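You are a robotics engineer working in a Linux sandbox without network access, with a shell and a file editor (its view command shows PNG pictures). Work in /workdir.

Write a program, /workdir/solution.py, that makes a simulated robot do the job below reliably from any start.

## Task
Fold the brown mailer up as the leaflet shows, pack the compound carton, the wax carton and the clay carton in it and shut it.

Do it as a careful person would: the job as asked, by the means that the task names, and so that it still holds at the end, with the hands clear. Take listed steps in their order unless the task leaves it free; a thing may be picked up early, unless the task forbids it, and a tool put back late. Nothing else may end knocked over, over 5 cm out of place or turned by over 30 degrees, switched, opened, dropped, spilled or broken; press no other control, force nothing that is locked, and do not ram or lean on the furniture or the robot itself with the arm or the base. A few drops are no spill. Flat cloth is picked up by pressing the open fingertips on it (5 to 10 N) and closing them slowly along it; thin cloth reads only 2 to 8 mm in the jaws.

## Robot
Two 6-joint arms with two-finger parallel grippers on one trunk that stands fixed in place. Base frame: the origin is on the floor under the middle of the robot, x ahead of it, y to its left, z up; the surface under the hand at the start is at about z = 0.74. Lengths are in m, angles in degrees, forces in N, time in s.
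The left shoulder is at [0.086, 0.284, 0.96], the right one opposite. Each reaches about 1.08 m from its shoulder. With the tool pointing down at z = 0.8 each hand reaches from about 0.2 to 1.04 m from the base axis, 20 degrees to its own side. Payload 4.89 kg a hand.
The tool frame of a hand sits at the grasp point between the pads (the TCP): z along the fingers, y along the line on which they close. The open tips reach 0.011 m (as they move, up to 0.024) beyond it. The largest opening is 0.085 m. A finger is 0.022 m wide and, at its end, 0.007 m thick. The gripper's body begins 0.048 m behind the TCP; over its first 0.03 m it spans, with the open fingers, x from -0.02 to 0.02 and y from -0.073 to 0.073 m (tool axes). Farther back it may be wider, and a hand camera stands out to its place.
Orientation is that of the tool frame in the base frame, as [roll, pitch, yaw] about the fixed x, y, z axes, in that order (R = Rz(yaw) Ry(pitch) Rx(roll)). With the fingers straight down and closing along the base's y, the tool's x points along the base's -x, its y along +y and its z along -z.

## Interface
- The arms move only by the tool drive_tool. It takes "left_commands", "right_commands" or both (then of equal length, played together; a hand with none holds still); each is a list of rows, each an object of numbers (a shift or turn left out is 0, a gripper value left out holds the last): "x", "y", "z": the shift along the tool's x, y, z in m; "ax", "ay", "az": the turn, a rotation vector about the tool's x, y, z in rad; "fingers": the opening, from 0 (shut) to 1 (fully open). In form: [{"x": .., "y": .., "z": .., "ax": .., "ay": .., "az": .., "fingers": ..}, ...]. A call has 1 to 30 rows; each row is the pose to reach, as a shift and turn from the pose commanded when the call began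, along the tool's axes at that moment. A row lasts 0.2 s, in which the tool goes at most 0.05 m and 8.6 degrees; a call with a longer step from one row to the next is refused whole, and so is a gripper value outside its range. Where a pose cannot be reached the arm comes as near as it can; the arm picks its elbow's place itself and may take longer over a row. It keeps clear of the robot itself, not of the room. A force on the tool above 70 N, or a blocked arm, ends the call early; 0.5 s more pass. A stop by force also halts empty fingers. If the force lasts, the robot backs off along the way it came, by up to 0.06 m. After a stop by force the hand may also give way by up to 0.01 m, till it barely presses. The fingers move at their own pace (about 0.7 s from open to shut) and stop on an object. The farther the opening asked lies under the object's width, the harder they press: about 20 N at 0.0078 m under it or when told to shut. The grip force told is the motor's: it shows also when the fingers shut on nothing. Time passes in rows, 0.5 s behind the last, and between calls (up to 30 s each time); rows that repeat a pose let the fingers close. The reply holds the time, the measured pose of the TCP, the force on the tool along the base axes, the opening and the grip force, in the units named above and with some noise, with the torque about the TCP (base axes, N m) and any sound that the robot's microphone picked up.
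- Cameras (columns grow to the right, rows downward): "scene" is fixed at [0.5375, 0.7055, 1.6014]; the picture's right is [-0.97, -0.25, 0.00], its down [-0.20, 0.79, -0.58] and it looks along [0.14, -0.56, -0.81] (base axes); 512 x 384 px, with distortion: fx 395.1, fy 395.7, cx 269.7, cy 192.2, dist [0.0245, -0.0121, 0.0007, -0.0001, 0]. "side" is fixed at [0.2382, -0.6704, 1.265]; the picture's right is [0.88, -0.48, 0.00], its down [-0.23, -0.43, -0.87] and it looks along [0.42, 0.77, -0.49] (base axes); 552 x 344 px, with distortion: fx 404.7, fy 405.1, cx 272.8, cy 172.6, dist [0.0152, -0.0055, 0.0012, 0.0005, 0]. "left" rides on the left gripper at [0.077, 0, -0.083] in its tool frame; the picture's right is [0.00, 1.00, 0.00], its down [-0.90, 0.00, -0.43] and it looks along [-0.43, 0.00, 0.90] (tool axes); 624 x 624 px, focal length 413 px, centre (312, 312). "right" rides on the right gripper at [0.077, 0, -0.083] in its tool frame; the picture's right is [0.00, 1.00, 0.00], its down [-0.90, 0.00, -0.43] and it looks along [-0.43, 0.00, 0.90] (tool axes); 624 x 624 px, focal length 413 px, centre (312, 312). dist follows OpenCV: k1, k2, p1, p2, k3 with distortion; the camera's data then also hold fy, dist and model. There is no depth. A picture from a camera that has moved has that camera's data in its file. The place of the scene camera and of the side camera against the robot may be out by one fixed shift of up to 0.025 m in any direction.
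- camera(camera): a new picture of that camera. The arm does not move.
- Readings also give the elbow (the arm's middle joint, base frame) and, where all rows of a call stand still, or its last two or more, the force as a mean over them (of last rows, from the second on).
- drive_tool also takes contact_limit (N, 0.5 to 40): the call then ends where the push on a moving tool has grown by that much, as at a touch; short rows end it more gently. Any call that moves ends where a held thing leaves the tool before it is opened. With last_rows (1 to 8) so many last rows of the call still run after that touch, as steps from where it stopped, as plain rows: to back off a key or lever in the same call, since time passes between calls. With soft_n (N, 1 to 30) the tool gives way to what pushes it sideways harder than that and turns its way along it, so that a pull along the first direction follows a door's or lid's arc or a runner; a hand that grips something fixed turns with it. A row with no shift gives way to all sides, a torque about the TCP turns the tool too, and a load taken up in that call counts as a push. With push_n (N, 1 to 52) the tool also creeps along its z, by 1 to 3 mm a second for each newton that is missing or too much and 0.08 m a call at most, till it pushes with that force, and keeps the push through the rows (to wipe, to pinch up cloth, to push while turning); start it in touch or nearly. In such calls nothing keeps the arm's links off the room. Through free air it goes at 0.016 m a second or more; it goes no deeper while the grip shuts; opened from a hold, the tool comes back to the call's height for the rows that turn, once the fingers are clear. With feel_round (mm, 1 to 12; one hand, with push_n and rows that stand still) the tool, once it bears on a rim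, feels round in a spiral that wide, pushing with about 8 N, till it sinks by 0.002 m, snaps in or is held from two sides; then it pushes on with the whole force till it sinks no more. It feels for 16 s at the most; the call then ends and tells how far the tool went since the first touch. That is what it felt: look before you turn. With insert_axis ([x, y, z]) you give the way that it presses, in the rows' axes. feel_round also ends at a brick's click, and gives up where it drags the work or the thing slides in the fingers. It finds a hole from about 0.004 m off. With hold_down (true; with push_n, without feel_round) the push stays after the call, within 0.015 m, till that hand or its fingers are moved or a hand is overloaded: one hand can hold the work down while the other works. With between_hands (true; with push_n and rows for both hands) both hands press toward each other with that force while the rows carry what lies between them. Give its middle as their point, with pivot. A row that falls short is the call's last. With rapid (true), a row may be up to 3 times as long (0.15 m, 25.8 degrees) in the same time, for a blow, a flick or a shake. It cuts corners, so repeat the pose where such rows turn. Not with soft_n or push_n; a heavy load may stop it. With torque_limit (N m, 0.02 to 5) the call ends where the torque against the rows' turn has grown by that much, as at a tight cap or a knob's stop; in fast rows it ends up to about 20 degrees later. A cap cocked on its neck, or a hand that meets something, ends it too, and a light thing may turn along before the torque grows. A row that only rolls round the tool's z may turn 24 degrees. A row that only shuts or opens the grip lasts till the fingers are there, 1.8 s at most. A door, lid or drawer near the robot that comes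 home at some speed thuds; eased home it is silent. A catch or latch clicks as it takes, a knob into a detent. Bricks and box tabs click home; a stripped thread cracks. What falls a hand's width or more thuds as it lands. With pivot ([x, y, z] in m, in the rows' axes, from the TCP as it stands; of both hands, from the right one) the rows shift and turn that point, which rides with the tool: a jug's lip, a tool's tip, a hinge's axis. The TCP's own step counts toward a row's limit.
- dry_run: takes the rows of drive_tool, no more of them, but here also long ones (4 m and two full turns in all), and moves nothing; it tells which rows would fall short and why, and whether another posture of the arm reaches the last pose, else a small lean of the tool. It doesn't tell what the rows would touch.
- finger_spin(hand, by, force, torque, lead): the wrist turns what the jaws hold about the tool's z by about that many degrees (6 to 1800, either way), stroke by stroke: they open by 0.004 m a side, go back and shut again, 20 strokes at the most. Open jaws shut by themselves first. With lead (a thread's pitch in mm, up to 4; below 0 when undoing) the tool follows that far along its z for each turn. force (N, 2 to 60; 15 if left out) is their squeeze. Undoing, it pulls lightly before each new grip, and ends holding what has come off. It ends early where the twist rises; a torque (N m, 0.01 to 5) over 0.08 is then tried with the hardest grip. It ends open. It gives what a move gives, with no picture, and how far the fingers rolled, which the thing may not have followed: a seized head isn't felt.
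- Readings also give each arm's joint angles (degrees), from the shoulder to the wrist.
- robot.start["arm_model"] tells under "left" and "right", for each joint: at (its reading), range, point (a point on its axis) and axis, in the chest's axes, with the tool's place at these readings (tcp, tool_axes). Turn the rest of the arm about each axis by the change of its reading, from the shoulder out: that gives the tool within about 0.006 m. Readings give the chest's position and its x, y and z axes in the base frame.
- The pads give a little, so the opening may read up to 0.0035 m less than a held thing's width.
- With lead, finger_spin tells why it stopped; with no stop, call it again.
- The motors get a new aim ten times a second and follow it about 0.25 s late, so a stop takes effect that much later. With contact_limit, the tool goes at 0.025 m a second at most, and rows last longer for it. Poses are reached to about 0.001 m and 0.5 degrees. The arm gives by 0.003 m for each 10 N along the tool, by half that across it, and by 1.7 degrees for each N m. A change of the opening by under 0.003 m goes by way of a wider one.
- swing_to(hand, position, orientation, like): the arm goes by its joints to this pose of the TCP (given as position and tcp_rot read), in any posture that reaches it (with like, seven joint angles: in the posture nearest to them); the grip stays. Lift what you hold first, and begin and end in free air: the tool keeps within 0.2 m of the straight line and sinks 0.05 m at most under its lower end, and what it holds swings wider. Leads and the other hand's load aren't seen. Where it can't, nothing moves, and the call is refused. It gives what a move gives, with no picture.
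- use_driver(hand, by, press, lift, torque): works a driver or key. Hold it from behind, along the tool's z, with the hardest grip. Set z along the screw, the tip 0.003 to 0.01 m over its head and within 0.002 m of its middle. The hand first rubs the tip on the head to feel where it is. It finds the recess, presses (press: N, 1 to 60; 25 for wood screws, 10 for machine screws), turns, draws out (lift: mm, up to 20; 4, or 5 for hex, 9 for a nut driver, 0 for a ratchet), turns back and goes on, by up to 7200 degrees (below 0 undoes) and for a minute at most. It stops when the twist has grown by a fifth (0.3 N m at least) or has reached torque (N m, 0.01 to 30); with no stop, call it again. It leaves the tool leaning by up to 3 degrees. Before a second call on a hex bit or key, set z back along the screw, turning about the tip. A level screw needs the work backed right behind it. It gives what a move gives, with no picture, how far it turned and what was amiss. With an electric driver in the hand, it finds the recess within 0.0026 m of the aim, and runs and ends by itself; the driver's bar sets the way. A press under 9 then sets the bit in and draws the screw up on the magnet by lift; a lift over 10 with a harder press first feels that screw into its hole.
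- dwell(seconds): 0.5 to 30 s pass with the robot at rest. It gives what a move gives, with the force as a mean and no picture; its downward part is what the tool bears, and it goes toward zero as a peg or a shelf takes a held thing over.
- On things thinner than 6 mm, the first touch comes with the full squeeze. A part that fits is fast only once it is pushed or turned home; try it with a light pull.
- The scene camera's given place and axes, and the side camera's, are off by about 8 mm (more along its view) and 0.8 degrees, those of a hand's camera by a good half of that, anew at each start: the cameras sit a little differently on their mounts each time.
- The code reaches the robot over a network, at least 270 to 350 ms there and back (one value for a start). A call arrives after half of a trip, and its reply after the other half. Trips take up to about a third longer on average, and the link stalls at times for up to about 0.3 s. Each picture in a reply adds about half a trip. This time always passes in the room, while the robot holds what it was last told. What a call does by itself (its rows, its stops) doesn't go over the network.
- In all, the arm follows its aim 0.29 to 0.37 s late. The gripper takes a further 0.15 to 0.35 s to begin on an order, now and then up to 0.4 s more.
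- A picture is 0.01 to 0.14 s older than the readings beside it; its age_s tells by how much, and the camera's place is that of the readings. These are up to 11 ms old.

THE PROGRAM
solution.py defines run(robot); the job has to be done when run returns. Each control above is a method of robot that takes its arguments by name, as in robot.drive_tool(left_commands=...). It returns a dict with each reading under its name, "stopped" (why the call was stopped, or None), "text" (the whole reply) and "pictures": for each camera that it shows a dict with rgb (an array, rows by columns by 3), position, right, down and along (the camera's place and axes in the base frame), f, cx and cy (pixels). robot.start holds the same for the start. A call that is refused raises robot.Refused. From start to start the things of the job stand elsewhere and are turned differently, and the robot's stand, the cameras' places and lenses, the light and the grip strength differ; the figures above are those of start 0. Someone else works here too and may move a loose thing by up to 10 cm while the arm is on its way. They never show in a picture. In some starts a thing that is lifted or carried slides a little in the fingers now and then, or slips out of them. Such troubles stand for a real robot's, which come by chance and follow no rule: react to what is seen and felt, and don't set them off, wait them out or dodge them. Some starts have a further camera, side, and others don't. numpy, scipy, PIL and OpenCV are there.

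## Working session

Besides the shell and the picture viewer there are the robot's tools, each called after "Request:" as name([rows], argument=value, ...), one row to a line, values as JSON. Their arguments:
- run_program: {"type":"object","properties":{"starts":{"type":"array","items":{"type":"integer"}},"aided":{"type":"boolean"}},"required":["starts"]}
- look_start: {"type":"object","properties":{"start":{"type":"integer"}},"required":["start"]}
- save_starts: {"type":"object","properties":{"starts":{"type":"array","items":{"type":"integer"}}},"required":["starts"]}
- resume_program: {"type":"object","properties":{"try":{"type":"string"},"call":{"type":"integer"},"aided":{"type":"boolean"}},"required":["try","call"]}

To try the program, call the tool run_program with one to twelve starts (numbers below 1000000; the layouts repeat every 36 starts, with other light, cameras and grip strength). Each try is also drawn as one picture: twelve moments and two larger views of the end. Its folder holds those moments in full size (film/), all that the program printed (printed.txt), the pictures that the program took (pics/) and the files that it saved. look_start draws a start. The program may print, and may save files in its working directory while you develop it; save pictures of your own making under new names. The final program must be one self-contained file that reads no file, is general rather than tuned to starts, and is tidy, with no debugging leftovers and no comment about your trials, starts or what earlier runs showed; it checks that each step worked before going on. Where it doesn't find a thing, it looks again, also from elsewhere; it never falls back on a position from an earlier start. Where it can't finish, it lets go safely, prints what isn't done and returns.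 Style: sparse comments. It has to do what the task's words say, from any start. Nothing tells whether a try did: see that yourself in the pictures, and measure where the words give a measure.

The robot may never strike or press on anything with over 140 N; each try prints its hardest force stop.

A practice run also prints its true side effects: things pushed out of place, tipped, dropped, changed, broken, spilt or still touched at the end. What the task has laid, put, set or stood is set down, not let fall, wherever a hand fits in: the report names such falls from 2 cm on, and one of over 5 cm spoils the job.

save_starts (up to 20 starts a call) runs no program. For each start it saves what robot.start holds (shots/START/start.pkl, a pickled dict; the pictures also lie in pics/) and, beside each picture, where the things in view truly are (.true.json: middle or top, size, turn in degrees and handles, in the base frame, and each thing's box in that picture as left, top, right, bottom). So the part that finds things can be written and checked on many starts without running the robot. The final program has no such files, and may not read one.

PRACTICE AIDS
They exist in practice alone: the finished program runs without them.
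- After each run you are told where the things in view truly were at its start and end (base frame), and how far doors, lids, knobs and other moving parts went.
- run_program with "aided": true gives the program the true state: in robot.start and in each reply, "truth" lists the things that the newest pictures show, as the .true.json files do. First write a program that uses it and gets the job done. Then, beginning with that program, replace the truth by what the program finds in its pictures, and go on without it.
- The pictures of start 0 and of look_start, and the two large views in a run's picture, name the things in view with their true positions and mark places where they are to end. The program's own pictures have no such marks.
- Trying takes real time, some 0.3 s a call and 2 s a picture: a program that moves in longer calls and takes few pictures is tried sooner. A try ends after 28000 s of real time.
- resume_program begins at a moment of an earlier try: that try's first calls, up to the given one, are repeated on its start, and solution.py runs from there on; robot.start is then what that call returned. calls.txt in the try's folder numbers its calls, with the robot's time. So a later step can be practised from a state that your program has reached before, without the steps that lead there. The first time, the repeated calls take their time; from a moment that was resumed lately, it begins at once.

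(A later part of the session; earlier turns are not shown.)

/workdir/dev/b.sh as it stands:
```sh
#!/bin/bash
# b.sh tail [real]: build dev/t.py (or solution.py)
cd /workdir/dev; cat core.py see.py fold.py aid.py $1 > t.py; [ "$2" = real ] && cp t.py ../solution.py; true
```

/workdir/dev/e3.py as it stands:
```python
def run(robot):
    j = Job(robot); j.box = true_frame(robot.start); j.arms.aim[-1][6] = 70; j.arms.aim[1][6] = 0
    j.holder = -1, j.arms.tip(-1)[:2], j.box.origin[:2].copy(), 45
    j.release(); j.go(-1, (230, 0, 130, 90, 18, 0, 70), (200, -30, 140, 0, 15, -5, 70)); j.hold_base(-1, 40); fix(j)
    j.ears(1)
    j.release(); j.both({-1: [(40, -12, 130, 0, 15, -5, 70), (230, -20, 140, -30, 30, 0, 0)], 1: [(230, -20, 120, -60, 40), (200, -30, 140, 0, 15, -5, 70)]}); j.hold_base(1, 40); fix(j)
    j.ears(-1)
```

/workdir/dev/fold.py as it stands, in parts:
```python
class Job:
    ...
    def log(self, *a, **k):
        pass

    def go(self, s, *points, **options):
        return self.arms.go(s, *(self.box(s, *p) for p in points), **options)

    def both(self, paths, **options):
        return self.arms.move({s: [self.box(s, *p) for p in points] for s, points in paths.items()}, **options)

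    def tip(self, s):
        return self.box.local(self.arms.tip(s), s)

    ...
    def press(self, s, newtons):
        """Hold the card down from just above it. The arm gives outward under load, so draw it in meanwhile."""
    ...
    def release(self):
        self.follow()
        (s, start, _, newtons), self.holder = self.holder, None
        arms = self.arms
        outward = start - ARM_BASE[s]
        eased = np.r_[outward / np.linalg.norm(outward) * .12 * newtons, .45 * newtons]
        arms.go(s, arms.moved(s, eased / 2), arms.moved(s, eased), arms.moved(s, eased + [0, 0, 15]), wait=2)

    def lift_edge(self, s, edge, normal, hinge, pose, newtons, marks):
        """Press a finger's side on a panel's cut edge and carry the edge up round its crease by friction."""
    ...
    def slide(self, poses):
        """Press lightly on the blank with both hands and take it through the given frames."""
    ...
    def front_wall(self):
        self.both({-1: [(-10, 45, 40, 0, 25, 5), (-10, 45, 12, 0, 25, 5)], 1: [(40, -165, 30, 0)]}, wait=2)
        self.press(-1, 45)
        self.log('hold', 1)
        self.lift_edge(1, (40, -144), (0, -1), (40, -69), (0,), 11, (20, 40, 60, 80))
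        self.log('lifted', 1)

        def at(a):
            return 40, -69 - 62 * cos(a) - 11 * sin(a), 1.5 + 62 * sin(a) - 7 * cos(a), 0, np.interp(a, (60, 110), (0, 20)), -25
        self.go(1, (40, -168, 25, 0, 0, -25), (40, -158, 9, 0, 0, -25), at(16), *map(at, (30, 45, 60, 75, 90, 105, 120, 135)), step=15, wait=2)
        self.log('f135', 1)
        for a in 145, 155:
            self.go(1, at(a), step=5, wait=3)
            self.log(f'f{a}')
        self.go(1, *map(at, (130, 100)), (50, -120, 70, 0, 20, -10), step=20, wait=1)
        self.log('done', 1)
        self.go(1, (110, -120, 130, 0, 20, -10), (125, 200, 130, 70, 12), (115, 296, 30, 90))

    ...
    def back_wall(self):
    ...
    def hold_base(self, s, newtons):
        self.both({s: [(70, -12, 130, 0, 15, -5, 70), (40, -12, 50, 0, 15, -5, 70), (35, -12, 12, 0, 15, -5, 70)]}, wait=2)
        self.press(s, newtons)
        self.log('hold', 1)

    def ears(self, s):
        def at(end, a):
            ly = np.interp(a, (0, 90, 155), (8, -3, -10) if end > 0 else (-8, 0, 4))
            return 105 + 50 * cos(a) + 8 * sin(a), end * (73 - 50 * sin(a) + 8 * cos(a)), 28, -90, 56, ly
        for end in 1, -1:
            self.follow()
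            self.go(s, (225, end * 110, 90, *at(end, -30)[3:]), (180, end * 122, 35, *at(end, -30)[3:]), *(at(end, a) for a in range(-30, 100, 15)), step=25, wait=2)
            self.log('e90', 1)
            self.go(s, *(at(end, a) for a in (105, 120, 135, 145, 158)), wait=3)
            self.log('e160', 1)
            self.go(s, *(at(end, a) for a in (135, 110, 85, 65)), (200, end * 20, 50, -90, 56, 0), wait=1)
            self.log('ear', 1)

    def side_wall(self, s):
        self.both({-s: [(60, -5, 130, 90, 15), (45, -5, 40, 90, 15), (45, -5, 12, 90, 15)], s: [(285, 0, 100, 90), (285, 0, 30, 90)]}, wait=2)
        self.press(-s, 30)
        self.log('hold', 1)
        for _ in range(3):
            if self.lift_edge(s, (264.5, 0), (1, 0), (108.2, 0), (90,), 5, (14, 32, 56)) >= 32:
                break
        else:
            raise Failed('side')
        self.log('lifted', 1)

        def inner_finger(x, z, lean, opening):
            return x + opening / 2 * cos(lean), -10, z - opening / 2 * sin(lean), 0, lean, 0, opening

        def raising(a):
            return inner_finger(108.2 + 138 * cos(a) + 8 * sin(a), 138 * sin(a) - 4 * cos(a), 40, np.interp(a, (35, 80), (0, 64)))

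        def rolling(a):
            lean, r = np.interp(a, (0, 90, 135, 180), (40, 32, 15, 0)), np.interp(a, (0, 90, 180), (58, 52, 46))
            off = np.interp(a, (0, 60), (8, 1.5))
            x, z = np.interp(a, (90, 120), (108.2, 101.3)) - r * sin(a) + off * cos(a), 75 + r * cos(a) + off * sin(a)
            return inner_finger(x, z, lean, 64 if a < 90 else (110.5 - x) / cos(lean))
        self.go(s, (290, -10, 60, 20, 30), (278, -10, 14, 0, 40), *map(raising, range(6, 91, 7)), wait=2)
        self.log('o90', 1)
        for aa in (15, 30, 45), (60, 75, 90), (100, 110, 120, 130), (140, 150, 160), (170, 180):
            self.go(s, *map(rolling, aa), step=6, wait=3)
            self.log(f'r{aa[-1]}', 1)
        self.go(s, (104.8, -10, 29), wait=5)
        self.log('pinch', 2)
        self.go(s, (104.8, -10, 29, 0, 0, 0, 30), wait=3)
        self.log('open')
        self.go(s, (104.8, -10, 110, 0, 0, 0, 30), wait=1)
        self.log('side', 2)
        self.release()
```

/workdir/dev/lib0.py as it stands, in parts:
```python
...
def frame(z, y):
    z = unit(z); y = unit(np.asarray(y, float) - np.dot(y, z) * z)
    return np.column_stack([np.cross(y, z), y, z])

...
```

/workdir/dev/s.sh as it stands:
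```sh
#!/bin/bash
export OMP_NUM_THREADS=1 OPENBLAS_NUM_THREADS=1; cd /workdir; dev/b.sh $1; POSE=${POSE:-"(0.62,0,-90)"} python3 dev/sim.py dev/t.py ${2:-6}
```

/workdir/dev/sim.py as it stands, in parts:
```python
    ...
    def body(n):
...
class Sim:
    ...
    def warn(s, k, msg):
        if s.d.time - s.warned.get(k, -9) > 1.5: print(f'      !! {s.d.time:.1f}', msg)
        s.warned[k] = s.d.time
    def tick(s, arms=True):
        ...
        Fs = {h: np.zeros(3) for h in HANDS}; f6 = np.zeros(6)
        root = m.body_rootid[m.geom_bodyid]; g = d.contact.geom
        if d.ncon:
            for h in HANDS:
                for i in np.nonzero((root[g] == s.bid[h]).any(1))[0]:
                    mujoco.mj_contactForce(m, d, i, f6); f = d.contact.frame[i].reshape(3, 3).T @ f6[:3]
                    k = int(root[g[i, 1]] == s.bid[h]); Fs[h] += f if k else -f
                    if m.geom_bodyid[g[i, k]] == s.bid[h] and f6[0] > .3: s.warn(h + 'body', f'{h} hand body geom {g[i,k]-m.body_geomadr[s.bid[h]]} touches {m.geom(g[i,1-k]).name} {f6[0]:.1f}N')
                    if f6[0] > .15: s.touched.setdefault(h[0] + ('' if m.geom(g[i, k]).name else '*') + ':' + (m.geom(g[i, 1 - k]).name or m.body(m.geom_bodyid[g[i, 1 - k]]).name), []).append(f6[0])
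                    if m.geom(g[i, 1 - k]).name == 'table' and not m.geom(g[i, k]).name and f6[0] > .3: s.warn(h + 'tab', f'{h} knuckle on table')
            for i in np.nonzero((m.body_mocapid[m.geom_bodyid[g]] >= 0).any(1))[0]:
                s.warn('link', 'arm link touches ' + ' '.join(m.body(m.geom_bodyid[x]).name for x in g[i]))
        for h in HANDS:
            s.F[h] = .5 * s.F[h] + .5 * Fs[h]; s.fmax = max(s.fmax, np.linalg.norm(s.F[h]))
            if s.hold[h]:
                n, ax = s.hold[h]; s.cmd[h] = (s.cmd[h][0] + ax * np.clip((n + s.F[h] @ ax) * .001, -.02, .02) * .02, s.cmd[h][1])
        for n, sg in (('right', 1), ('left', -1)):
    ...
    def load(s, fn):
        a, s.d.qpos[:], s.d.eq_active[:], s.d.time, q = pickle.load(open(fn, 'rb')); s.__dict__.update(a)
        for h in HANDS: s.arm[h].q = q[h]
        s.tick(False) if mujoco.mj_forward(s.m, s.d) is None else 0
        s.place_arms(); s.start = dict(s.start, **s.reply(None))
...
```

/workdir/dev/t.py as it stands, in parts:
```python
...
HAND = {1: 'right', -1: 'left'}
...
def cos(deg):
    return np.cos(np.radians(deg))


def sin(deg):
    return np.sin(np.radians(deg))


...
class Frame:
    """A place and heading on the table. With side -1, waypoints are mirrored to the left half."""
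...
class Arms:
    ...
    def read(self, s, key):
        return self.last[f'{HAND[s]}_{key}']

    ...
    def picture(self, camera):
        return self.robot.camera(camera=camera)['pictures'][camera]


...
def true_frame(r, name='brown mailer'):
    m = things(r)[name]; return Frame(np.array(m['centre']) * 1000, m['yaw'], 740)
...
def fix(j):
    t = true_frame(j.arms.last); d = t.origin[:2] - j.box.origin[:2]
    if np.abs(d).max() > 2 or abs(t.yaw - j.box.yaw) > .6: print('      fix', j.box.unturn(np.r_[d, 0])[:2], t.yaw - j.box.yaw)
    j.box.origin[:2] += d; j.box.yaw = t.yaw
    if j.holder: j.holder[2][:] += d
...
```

View /workdir/dev/m.png

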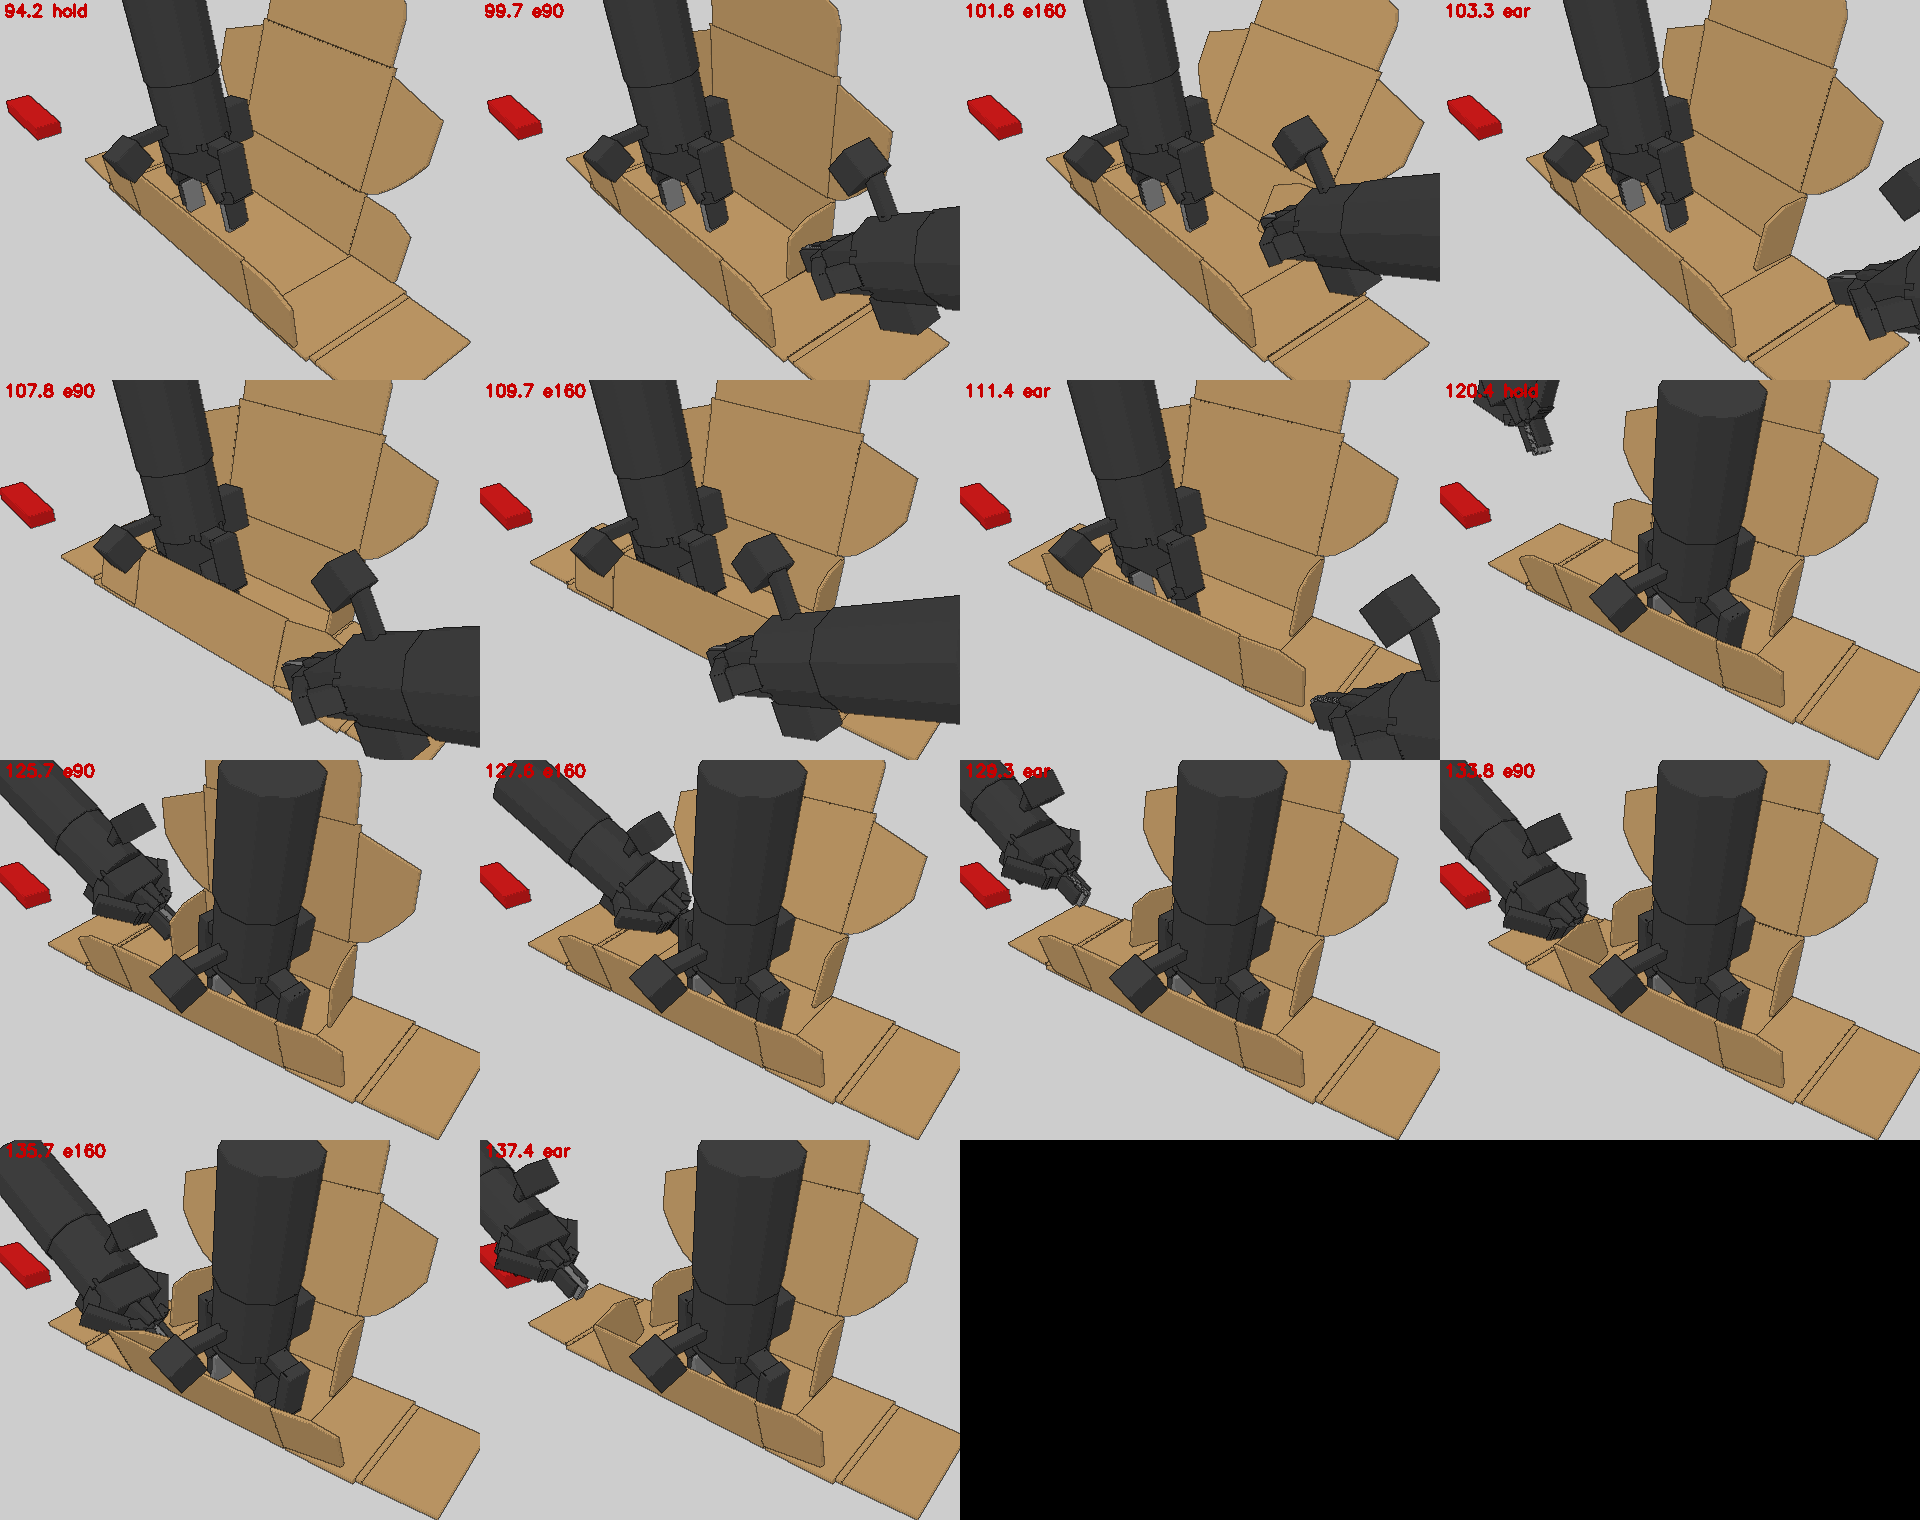

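```bash
cd /workdir/dev; python3 - <<'E'
s=open('fold.py').read()
s=s.replace("np.interp(a, (0, 90, 155), (8, -3, -10) if end > 0 else (-8, 0, 4))","np.interp(a, (0, 45, 90, 155), (22, 0, -3, -10) if end > 0 else (-24, -6, 0, 4))").replace("28, -90, 56, ly","30, -90, 59, ly").replace("(200, end * 20, 50, -90, 56, 0)","(200, end * 20, 50, -90, 59, 0)")
s=s.replace('''        self.both({-s: [(60, -5, 130, 90, 15), (45, -5, 40, 90, 15), (45, -5, 12, 90, 15)], s: [(285, 0, 100, 90), (285, 0, 30, 90)]}, wait=2)
        self.press(-s, 30)
        self.log('hold', 1)
''','''        self.go(s, (285, 0, 90, -60, 30), (285, 0, 30, -90))
''').replace("self.lift_edge(s, (264.5, 0), (1, 0), (108.2, 0), (90,), 5, (14, 32, 56)) >= 32","self.lift_edge(s, (264.5, 0), (1, 0), (186.6, 0), (-90,), 8, (25, 50, 75)) >= 50")
s=s.replace("(290, -10, 60, 20, 30), (278, -10, 14, 0, 40), *map(raising, range(6, 91, 7))","(290, -10, 50, -20, 30), (282, -10, 8, 0, 40), (250, -10, 8, 0, 40), *map(raising, range(13, 91, 7))")
open('fold.py','w').write(s)
open('e4.py','w').write('''def run(robot):
    j = Job(robot); j.box = true_frame(robot.start); j.arms.aim[1][6] = 70; j.arms.aim[-1][6] = 0
    j.holder = 1, j.arms.tip(1)[:2], j.box.origin[:2].copy(), 40
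    j.side_wall(-1)
''')
E
LOAD=walls SAVE=ears ./s.sh e3.py | cut -c1-220; LOAD=ears SAVE=side ./s.sh e4.py | cut -c1-220
```

```text
   94 hold     l(-35 -11 11.3) f(3.4 1.5 39.9) r(228 149 149.9) f(0.0 0.0 -0.0) | F80 B78 | off [-0. -0.] 0  T l:leftinnerwall=11
      !! 98.5 left hand body geom 5 touches lid 0.4N
  100 e90      r(113 23 30.0) f(1.4 0.5 0.1) | B92 rbe88 | off [-1. -1.] -1  T r*:rightbackear=13 l*:lid=1 r:rightbackear=4
  102 e160     r(62 47 30.2) f(1.0 -1.2 0.7) | B66 rbe151 | off [-1. -1.] -1  T r:rightbackear=2 r*:rightbackear=2
  104 ear      r(200 20 50.0) f(0.0 0.0 -0.0) | B77 rbe83 | off [-1. -1.] -1  T r*:rightbackear=2 r:rightbackear=1
  108 e90      r(114 -23 30.0) f(1.8 -0.6 0.3) | F92 B78 rfe84 | off [-4.  6.] 3  T r*:rightfrontear=13 r:rightfrontear=5
  110 e160     r(62 -46 30.1) f(0.7 1.6 0.6) | F66 rfe163 | off [-4.  6.] 3  T r:rightfrontear=4 r*:rightfrontear=2
  112 ear      r(200 -20 49.9) f(0.0 0.0 -0.0) | F80 rfe89 | off [-4.  6.] 3  T r*:rightfrontear=3 r:rightfrontear=1
  121 hold     l(-230 -23 140.0) f(0.0 0.0 0.0) r(32 -3 15.8) f(-4.1 10.3 38.9) | F93 rfe93 | off [ 1. -9.] 0  T r*:rightfrontear=57
      fix [ 0.6 -9.3] 0.0
      !! 124.3 right hand body geom 5 touches lid 0.5N
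  126 e90      l(-114 23 30.0) f(-1.3 0.5 0.1) | F80 B90 rfe89 lbe88 | off [ 1. -2.] 0  T r*:rightfrontear=39 l*:leftbackear=2 r*:lid=1 l:leftbackear=2
  128 e160     l(-62 46 30.2) f(-1.1 -1.2 0.7) | B68 lbe150 | off [ 1. -1.] 0  T l:leftbackear=3 r*:lid=0 l*:leftbackear=2
  130 ear      l(-200 20 50.0) f(0.0 0.0 -0.0) | B78 lbe82 | off [ 1. -1.] 0  T l*:leftbackear=1 l:leftbackear=1
  134 e90      l(-113 -23 29.9) f(-1.3 -0.5 0.1) | F88 lfe88 | off [0. 2.] 0  T l*:leftfrontear=2 r*:rightfrontear=1 l:leftfrontear=2
  136 e160     l(-62 -46 30.0) f(-0.8 1.5 0.4) | F69 lfe154 | off [0. 2.] 0  T l:leftfrontear=2 r*:rightfrontear=0 l*:leftfrontear=2
  138 ear      l(-200 -20 50.0) f(0.0 0.0 -0.0) | F80 lfe84 | off [0. 2.] 0  T l*:leftfrontear=2 l:leftfrontear=1
robot 138s, real 4s, calls 22, fmax 61
  144 edge     l(-274 -0 0.2) f(-7.7 0.0 0.2) | F80 B78 lfe84 rfe89 lbe82 rbe83 | off [-0. -0.] 0  T l:table=1 l:leftinnerwall=4
  146 lift25   l(-268 0 33.8) f(-8.0 -0.0 1.4) | lO4 lT9 lI9 | off [ 1. -0.] 0  T l:leftinnerwall=4
  148 lift50   l(-246 0 60.5) f(-6.6 -0.3 4.2) | lO0 lT22 lI28 | off [ 1. -0.] 0  T l:leftinnerwall=4
  150 lift75   l(-202 0 53.3) f(0.0 0.0 0.0) | lT5 lI9 | off [ 1. -0.] 0  T l:leftinnerwall=4
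  151 lifted   l(-255 -0 50.9) f(0.0 0.0 0.0) |  | off [ 1. -0.] 0  T 
  157 o90      l(-141 -10 117.8) f(-1.1 -0.1 1.2) | B77 lfe86 lbe85 lO73 lT14 lI18 | off [ 4. -0.] 0  T l*:leftinnerwall=27 l:leftinnerwall=3
  160 r45      l(-98 -10 98.0) f(-1.4 0.0 2.2) | lfe96 lbe95 lO91 lT19 lI23 | off [ 4. -0.] 0  T l:leftinnerwall=3
  162 r90      l(-84 -9 62.0) f(-3.7 -0.0 7.4) | F82 B80 lfe89 lbe91 lO87 lT69 lI25 | off [ 4. -0.] 0  T l:leftinnerwall=5 r*:leftinnerwall=7
  164 r130     l(-86 -10 37.9) f(1.6 0.2 2.3) | F83 B83 lbe89 lO88 lT67 lI67 | off [ 4. -0.] 0  T l:leftinnerwall=6 r*:leftinnerwall=7
  166 r160     l(-96 -10 29.7) f(2.5 0.0 0.8) | lfe90 lbe90 lO89 lT63 lI100 | off [ 4. -0.] 0  T l:leftinnerwall=3
      !! 166.4 arms within 20 mm (parts 4,4)
  167 r180     l(-103 -10 28.2) f(5.2 -0.1 -2.3) | F85 B85 lT88 lI92 | off [ 4. -0.] 0 sound=click  T l:leftinnerwall=6
  169 pinch    l(-103 -10 28.3) f(7.0 -0.2 -2.6) | F86 B86 lT89 | off [ 3. -0.] 0  T l:leftinnerwall=29 l:leftouterwall=16
  170 open     l(-105 -10 29.0) f(0.2 0.0 0.1) | lT85 lI87 | off [ 3. -0.] 0  T l:leftouterwall=3 l:leftinnerwall=12
  171 side     l(-105 -10 110.0) f(0.0 0.0 0.0) | lI86 | off [ 3. -0.] 0  T 
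robot 172s, real 3s, calls 18, fmax 41
```

```bash
cd /workdir/dev; python3 - <<'E'
s=open('fold.py').read()
s=s.replace("[(70, -12, 130, 0, 15, -5, 70), (40, -12, 50, 0, 15, -5, 70), (35, -12, 12, 0, 15, -5, 70)]","[(60, -5, 130, 90, 15), (45, -5, 40, 90, 15), (45, -5, 12, 90, 15)]")
open('fold.py','w').write(s)
s=open('e3.py').read()
s=s.replace("(200, -30, 140, 0, 15, -5, 70)","(200, -10, 140, 90, 15)").replace("(40, -12, 130, 0, 15, -5, 70)","(60, -5, 130, 90, 15)")
open('e3.py','w').write(s)
s=open('e4.py').read().replace("= 70","= 0")
open('e4.py','w').write(s)
s=open('sim.py').read()
s=s.replace("                    if f6[0] > .15:","                    if f6[0] > float(os.environ.get('TRACE', 1e9)) and not s.hold[h]: s.warn(h + 'tr', f'{h} geom {g[i,k]} {m.body(m.geom_bodyid[g[i,k]]).name} on {m.geom(g[i,1-k]).name} {f6[0]:.0f}N at {(d.body(\"base\").xmat.reshape(3,3).T @ (d.contact.pos[i] - d.body(\"base\").xpos) * 1000).round()} n {(d.body(\"base\").xmat.reshape(3,3).T @ d.contact.frame[i][:3]).round(1)} tool {(d.body(h).xmat.reshape(3,3).T @ (d.contact.pos[i] - d.body(h).xpos) * 1000).round()}')\n                    if f6[0] > .15:")
open('sim.py','w').write(s)
E
TRACE=6 LOAD=walls SAVE=ears ./s.sh e3.py | cut -c1-220
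```

```text
      !! 85.1 left geom 29 leftaf on left inner wall 11N at [-235.   43.    1.] n [ 0. -0. -1.] tool [11. 38. 14.]
      !! 91.1 left geom 29 leftaf on base 6N at [-55.  -0.   1.] n [-0.  0.  1.] tool [11.  5. 23.]
   93 hold     l(-45 -5 5.2) f(0.9 0.8 40.0) r(228 148 149.9) f(0.0 0.0 -0.0) | F80 B78 | off [-0. -0.] 0  T l:leftinnerwall=11
      !! 97.4 right geom 55 rightbf on right back ear 8N at [154.  48.  42.] n [-0.3 -0.9 -0.1] tool [ 11. -11.  17.]
   99 e90      r(113 23 30.0) f(1.4 0.6 0.1) | B92 rbe88 | off [-1. -1.] -1  T r*:rightbackear=12 l*:lid=2 r:rightbackear=5
  101 e160     r(62 47 30.2) f(1.0 -1.2 0.7) | B66 rbe151 | off [-1. -1.] -1  T r:rightbackear=3 r*:rightbackear=2
  102 ear      r(200 20 50.0) f(0.0 0.0 -0.0) | B77 rbe83 | off [-1. -1.] -1  T r*:rightbackear=2 r:rightbackear=2
      !! 105.5 right geom 49 rightaf on right front ear 6N at [155. -47.  43.] n [-0.4  0.9 -0.1] tool [11. 11. 17.]
  107 e90      r(113 -23 30.0) f(1.3 -0.6 0.2) | F92 B78 rfe88 | off [-1.  0.] 0  T r*:rightfrontear=10 l*:frontwall=0 r:rightfrontear=5
  109 e160     r(62 -46 30.1) f(1.0 1.4 0.4) | F70 rfe151 | off [-1.  0.] 0  T r:rightfrontear=2 r*:rightfrontear=2
  111 ear      r(200 -20 49.9) f(0.0 0.0 -0.0) | F80 rfe82 | off [-1.  0.] 0  T r*:rightfrontear=2 r:rightfrontear=1
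      !! 110.6 left geom 29 leftaf on base 9N at [-55.  -0.   1.] n [-0.  0.  1.] tool [11.  5. 23.]
      !! 120.6 right geom 50 rightaf on base 6N at [56. -2.  1.] n [-0. -0.  1.] tool [11. -3. 23.]
  123 hold     l(-230 -20 139.9) f(0.0 0.0 0.0) r(45 -5 5.2) f(-0.9 0.8 40.0) |  | off [-1.  0.] 0  T 
  128 e90      l(-113 23 30.0) f(-1.3 0.5 0.1) | B92 lbe88 | off [0. 0.] 0  T l*:leftbackear=2 l:leftbackear=2
  130 e160     l(-62 46 30.2) f(-1.1 -1.1 0.7) | B68 lbe150 | off [0. 0.] 0  T l:leftbackear=3 l*:leftbackear=2
  132 ear      l(-200 20 50.0) f(0.0 0.0 -0.0) | B78 lbe81 | off [0. 0.] 0  T l*:leftbackear=1 l:leftbackear=1
  136 e90      l(-113 -23 30.0) f(-1.3 -0.7 0.1) | F92 lfe88 | off [-0.  0.] 0  T l*:leftfrontear=2 l:leftfrontear=2
  138 e160     l(-62 -46 30.1) f(-0.9 1.4 0.3) | F70 lfe152 | off [-0.  0.] 0  T l:leftfrontear=3 l*:leftfrontear=2
  140 ear      l(-200 -20 50.0) f(0.0 0.0 -0.0) | F80 lfe83 | off [-0.  0.] 0  T l*:leftfrontear=2 l:leftfrontear=1
robot 140s, real 5s, calls 22, fmax 45
```

```bash
cd /workdir/dev; python3 - <<'E'
s=open('fold.py').read()
s=s.replace("105 + 50 * cos(a) + 8 * sin(a), end * (73 - 50 * sin(a) + 8 * cos(a))","105 + 45 * cos(a) + 8 * sin(a), end * (73 - 45 * sin(a) + 8 * cos(a))")
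s=s.replace("(250, -10, 8, 0, 40), *map(raising, range(13, 91, 7))","(256, -10, 8, 0, 40), *map(raising, range(13, 91, 7))").replace("108.2 + 138 * cos(a) + 8 * sin(a), 138 * sin(a) - 4 * cos(a)","108.2 + 140 * cos(a) + 8 * sin(a), 140 * sin(a) - 4 * cos(a)")
s=s.replace("        self.log('side', 2)\n        self.release()\n","        self.log('side', 2)\n")
s=s.replace("        self.log('lifted', 1)\n\n        def inner_finger","        self.log('lifted', 2)\n\n        def inner_finger")
s+='''
    def swap(self, s):
        """Let the other hand go and hold the base with this one."""
        self.release()
        self.both({-s: [(60, -5, 130, 90, 15), (230, -20, 140, 0, 30)], s: [(230, -20, 140, 0, 30), (200, -10, 140, 90, 15)]})
        self.hold_base(s, 40)
'''
open('fold.py','w').write(s)
import pickle
f=pickle.load(open('../shots/6/start.pkl','rb'))['pictures']['scene']['f']
open('e5.py','w').write('''def run(robot):
    j = Job(robot); j.box = true_frame(robot.start)
    j.slide([Frame((595, 0), -90, 740)]); fix(j)
    if abs(robot.start['pictures']['scene']['f'] - %r) < 1e-6:
        j.front_wall(); fix(j)
        j.back_wall(); fix(j)
        j.release(); j.go(-1, (230, 0, 130, 90, 18, 0, 70), (200, -10, 140, 90, 15)); j.hold_base(-1, 40); fix(j)
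        j.ears(1)
        j.swap(1); fix(j)
        j.ears(-1)
    else:
        j.go(-1, (230, -20, 140, 0, 30)); j.hold_base(1, 40); fix(j)
    j.side_wall(-1)
    j.swap(-1); fix(j)
    j.side_wall(1)
    j.release(); j.both({s: [(j.tip(s)[0], -10, 140, 0, 15), (230, -20, 160, 0, 15)] for s in HAND}); j.log('end', 2)
'''%f)
E
SAVE=side ./s.sh e5.py | cut -c1-200 | grep -v '^ *[0-9]* \(e90\|e160\|hold\)' | tail -52; ./b.sh e5.py real
```

```text
   30 f135     r(40 -34 50.6) f(0.1 -2.7 1.0) | F131 | off [0. 2.] 0  T r*:frontwall=2 r:frontwall=3
   32 f145     r(40 -25 43.6) f(0.1 -2.9 2.3) | F140 lfe-1 rfe-1 | off [0. 2.] 0  T r:frontwall=4
   33 f155     r(40 -19 36.4) f(0.4 -5.6 7.0) | F148 lfe-6 rfe-6 | off [0. 2.] 0  T r:frontwall=9
   35 done     r(50 -120 70.0) f(0.0 0.0 -0.0) | F80 lfe0 rfe0 | off [0. 2.] 0  T r:frontwall=8
      fix [0.1 2.2] 0.0
   49 edge     r(101 296 0.2) f(5.0 0.4 0.1) |  | off [0. 0.] 0  T r:table=1 r:tuckflap=3
   51 lift14   r(99 289 54.7) f(4.8 0.1 -1.1) | B9 Lid7 Tk1 | off [0. 0.] 1  T r:tuckflap=3 r*:tuckflap=1
   53 lift30   r(97 266 113.1) f(4.9 0.3 -1.6) | B23 Lid10 | off [-1.  0.] 1  T r:tuckflap=3 r*:tuckflap=1
   54 lift50   r(97 215 173.6) f(5.2 0.6 -1.4) | B45 Lid9 | off [-1.  0.] 1  T r:tuckflap=3 r*:tuckflap=1
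   56 lifted   r(120 266 113.6) f(0.0 0.0 -0.0) | B15 Lid-1 Tk0 | off [-1.  0.] 1  T r:tuckflap=2 r*:tuckflap=0
   60 b100     | B91 Lid7 Tk1 | off [-1.  0.] 1  T r*:tuckflap=3
   63 rest     r(82 276 109.1) f(-0.1 -0.3 -0.1) | B38 Lid-1 Tk0 | off [-1.  0.] 1  T r*:tuckflap=1
   76 b115     r(20 -5 129.2) f(0.7 0.7 0.8) | B121 Lid5 | off [-1. -1.] 1  T l:leftinnerwall=11 r*:tuckflap=1 r:tuckflap=1 r:lid=2
   78 slid     r(-30 40 56.1) f(0.2 1.4 2.1) | B126 Lid1 | off [-1. -1.] 1  T l:leftinnerwall=11 r:lid=4 r:backwall=4
   79 b145     r(-30 25 44.2) f(0.4 2.6 2.6) | B141 lbe-2 rbe-2 | off [-1. -2.] 1  T l:leftinnerwall=11 r:backwall=4
   81 b156     r(-31 18 36.4) f(0.9 5.4 9.1) | B149 lbe-8 rbe-8 | off [-1. -3.] 1  T l:leftinnerwall=11 r:backwall=11
   85 done     r(225 150 149.9) f(0.0 0.0 -0.0) | B77 Lid0 lbe0 rbe0 | off [-1. -3.] 1  T l:leftinnerwall=11 r:backwall=9 r:lid=3 r:tuckflap=1
      fix [-0.9 -2.6] 1.0
  102 ear      r(200 20 50.0) f(0.0 0.0 -0.0) | B77 rbe82 | off [-1. -1.] -1  T r*:rightbackear=1 r:rightbackear=2
  110 ear      r(200 -20 49.9) f(0.0 0.0 -0.0) | F80 rfe81 | off [-0.  1.] 0  T r*:rightfrontear=2 r:rightfrontear=1
  132 ear      l(-200 20 50.0) f(0.0 0.0 -0.0) | B78 lbe81 | off [0. 0.] 0  T l*:leftbackear=0 l:leftbackear=2
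  140 ear      l(-200 -20 50.0) f(0.0 0.0 -0.0) | F80 lfe82 | off [-0.  0.] 0  T l*:leftfrontear=2 l:leftfrontear=2
  147 edge     l(-274 0 0.2) f(-7.7 -0.0 0.1) |  | off [0. 0.] 0  T l:table=1 l:leftinnerwall=4
  148 lift25   l(-268 0 33.9) f(-8.0 -0.1 1.4) | lO4 lT9 lI9 | off [ 1. -0.] 0  T l:leftinnerwall=4
  150 lift50   l(-246 0 60.6) f(-6.6 -0.4 4.1) | lO0 lT23 lI28 | off [ 1. -0.] 0  T l:leftinnerwall=2
  152 lift75   l(-214 1 75.0) f(-3.3 -0.5 7.0) | lT16 lI62 | off [ 1. -0.] 0  T l:leftinnerwall=2
  153 lifted   l(-265 0 70.1) f(0.0 0.0 0.0) | lT6 lI29 | off [ 1. -0.] 0  T l:leftinnerwall=2
  159 o90      l(-141 -10 119.5) f(0.0 0.0 -0.0) |  | off [ 1. -0.] 0  T l*:leftinnerwall=1 l:leftinnerwall=0
  162 r45      l(-97 -10 97.3) f(0.0 0.0 -0.0) |  | off [ 1. -0.] 0  T 
  165 r90      l(-83 -10 59.5) f(-0.1 -0.0 0.0) | F81 lfe86 | off [ 1. -0.] 0  T 
  167 r130     l(-86 -10 37.2) f(-0.1 -0.0 0.0) |  | off [ 1. -0.] 0  T 
  168 r160     l(-97 -10 29.5) f(-0.1 -0.0 0.0) |  | off [ 1. -0.] 0  T 
  170 r180     l(-105 -10 29.0) f(-0.0 0.0 -0.0) | F80 | off [ 1. -0.] 0  T 
  171 pinch    l(-104 -10 29.1) f(0.1 0.5 0.7) | lfe90 | off [ 1. -0.] 0  T l:leftfrontear=18
  172 open     l(-105 -10 28.9) f(0.0 0.0 0.0) | lfe82 | off [ 1. -0.] 0  T l:leftfrontear=1
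  173 side     l(-105 -10 110.0) f(0.0 0.0 0.0) |  | off [ 1. -0.] 0  T 
  190 edge     r(273 0 0.2) f(7.7 0.0 0.1) |  | off [-1.  0.] 0  T r:table=2 r:rightinnerwall=4
  192 lift25   r(268 0 33.9) f(8.0 -0.1 1.4) | rO4 rT9 rI9 | off [-1.  0.] 0  T r:rightinnerwall=4
  194 lift50   r(246 0 60.6) f(6.6 -0.4 4.1) | rO0 rT23 rI28 | off [-1.  0.] 0  T r:rightinnerwall=2
  196 lift75   r(213 1 74.9) f(3.4 -0.5 7.0) | rT16 rI62 | off [-1.  0.] 0  T r:rightinnerwall=2
  197 lifted   r(265 0 70.1) f(0.0 0.0 0.0) | rT6 rI29 | off [-1.  0.] 0  T r:rightinnerwall=2
  203 o90      r(141 -10 119.4) f(0.0 0.0 -0.0) |  | off [-1.  0.] 0  T r*:rightinnerwall=0 r:rightinnerwall=1
  206 r45      r(97 -10 97.3) f(0.0 0.0 -0.0) |  | off [-1.  0.] 0  T 
  208 r90      r(83 -10 59.6) f(0.0 -0.0 0.0) | F81 rfe85 | off [-1.  0.] 0  T 
  210 r130     r(86 -10 37.2) f(0.0 -0.0 0.0) |  | off [-1.  0.] 0  T 
  212 r160     r(97 -10 29.4) f(0.0 -0.0 0.0) |  | off [-1.  0.] 0  T 
  213 r180     r(105 -10 29.0) f(0.0 -0.0 -0.0) | F80 | off [-1.  0.] 0  T 
  215 pinch    r(104 -10 29.2) f(-1.0 0.3 0.4) | rfe90 | off [-1.  0.] 0  T r:rightfrontear=22
  216 open     r(105 -10 28.9) f(0.0 0.0 0.0) | rfe81 | off [-1.  0.] 0  T r:rightfrontear=1
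  217 side     r(105 -10 110.0) f(0.0 0.0 0.0) |  | off [-1.  0.] 0  T 
  222 end      |  | off [-1.  0.] 0  T 
robot 222s, real 22s, calls 108, fmax 50
```

```bash
cd /workdir/dev; python3 - <<'E'
s=open('fold.py').read()
a=s.index("        def raising(a):"); b=s.index("        def rolling(a):")
s=s[:a]+'''        def raising(a):
            r = np.interp(a, (4, 25, 45), (138, 112, 102))
            return inner_finger(108.2 + r * cos(a) + 6 * sin(a), r * sin(a) - cos(a), np.interp(a, (40, 90), (50, 40)), np.interp(a, (45, 85), (0, 64)))

'''+s[b:]
s=s.replace("(290, -10, 50, -20, 30), (282, -10, 8, 0, 40), (256, -10, 8, 0, 40), *map(raising, range(13, 91, 7)), wait=2)","(295, -10, 50, -20, 35), (285, -10, 9, 0, 50), *map(raising, range(4, 91, 7)), step=20, wait=2)")
s=s.replace("np.interp(a, (0, 90, 180), (58, 52, 46))","np.interp(a, (0, 60, 90, 180), (27, 46, 50, 46))")
open('fold.py','w').write(s)
E
SAVE=side ./s.sh e5.py | cut -c1-200 | tail -28; ./b.sh e5.py real
```

```text
  152 lift75   l(-214 1 75.0) f(-3.3 -0.5 7.0) | lT16 lI62 | off [ 1. -0.] 0  T l:leftinnerwall=2
  153 lifted   l(-265 0 70.1) f(0.0 0.0 0.0) | lT6 lI29 | off [ 1. -0.] 0  T l:leftinnerwall=2
  160 o90      l(-142 -10 81.8) f(-1.5 -0.2 1.9) | lfe84 lbe82 lO64 lT17 lI53 | off [ 1. -0.] 0  T l*:leftinnerwall=1 l:leftinnerwall=1
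  162 r45      l(-107 -10 87.9) f(-1.0 -0.0 0.8) | B77 lfe89 lbe89 lO88 lT12 lI42 | off [ 1. -0.] 0  T l:leftinnerwall=1
  165 r90      l(-85 -10 61.3) f(-1.5 0.0 3.1) | F79 lfe97 lbe96 lO91 lT20 lI75 | off [ 1. -0.] 0  T l:leftinnerwall=2
  167 r130     l(-86 -9 39.5) f(0.5 -0.0 4.4) | F80 B78 lfe90 lbe90 lO89 lT29 lI103 | off [ 1. -0.] 0  T l:leftinnerwall=2
  168 r160     l(-95 -9 30.7) f(6.0 0.4 2.2) | F81 B80 lfe89 lbe89 lT50 lI107 | off [ 1. -0.] 0  T l:leftinnerwall=5 l:leftouterwall=4
  170 r180     l(-103 -10 28.2) f(5.7 0.8 -2.6) | F83 B82 lfe90 lbe90 lT67 lI109 | off [ 1. -0.] 0  T l:leftouterwall=4 l:leftinnerwall=6
  171 pinch    l(-105 -10 28.0) f(-1.0 0.3 -2.9) | F85 B85 lT88 lI92 | off [ 1. -0.] 0 sound=click  T l:leftouterwall=13 l:leftinnerwall=10
  172 open     l(-105 -10 29.1) f(0.0 0.0 0.0) | F86 lT84 lI87 | off [ 1. -0.] 0  T l:leftouterwall=6 l:leftinnerwall=5
  173 side     l(-105 -10 110.0) f(0.0 0.0 0.0) |  | off [ 1. -0.] 0  T 
  183 hold     l(-45 -5 5.2) f(0.9 0.9 40.0) r(230 -20 140.2) f(0.0 0.0 0.0) | F85 B86 | off [ 1. -0.] 0  T 
  190 edge     r(273 0 0.2) f(7.6 0.0 0.2) |  | off [-1.  0.] 0  T r:table=2 r:rightinnerwall=4
  192 lift25   r(268 0 33.9) f(8.0 -0.1 1.3) | rO4 rT9 rI9 | off [-1.  0.] 0  T r:rightinnerwall=4
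  194 lift50   r(245 0 60.5) f(6.6 -0.4 4.1) | rO0 rT23 rI28 | off [-2.  0.] 0  T r:rightinnerwall=2
  196 lift75   r(213 1 74.9) f(3.4 -0.5 7.0) | rT16 rI62 | off [-2.  0.] 0  T r:rightinnerwall=2
  197 lifted   r(265 0 70.1) f(0.0 0.0 0.0) | rT6 rI29 | off [-2.  0.] 0  T r:rightinnerwall=2
  203 o90      r(142 -10 81.8) f(1.5 -0.2 1.9) | B85 rfe86 rbe86 rO63 rT17 rI53 | off [-2.  0.] 0  T r*:rightinnerwall=1 r:rightinnerwall=1
  206 r45      r(107 -10 87.9) f(0.9 -0.0 0.9) | rfe89 rbe89 rO87 rT12 rI42 | off [-2.  0.] 0  T r:rightinnerwall=1
  208 r90      r(84 -10 61.2) f(0.6 0.0 2.9) | B86 rfe90 rbe90 rO90 rT20 rI77 | off [-2.  0.] 0  T r:rightinnerwall=2
  210 r130     r(86 -10 39.2) f(-0.7 -0.0 3.5) | rO89 rT30 rI103 | off [-2.  0.] 0  T r:rightinnerwall=2
  212 r160     r(96 -10 30.0) f(-3.5 0.1 0.1) | F86 rT58 rI102 | off [-2.  0.] 0  T r:rightinnerwall=3 r:rightouterwall=2
  213 r180     r(104 -10 28.7) f(-2.4 -0.2 -0.8) | rT89 rI91 | off [-2.  0.] 0 sound=click  T r:rightinnerwall=2 r:rightouterwall=2
  215 pinch    r(104 -10 28.9) f(-0.9 -0.1 -0.3) |  | off [-1.  0.] 0  T r:rightouterwall=11 r:rightinnerwall=10
  216 open     r(105 -10 29.2) f(0.0 0.0 0.0) | rT84 rI86 | off [-1.  0.] 0  T r:rightouterwall=7 r:rightinnerwall=6
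  217 side     r(105 -10 110.0) f(0.0 0.0 0.0) |  | off [-2.  0.] 0  T 
  222 end      | rT85 | off [-2.  0.] 0  T 
robot 222s, real 23s, calls 108, fmax 50
```

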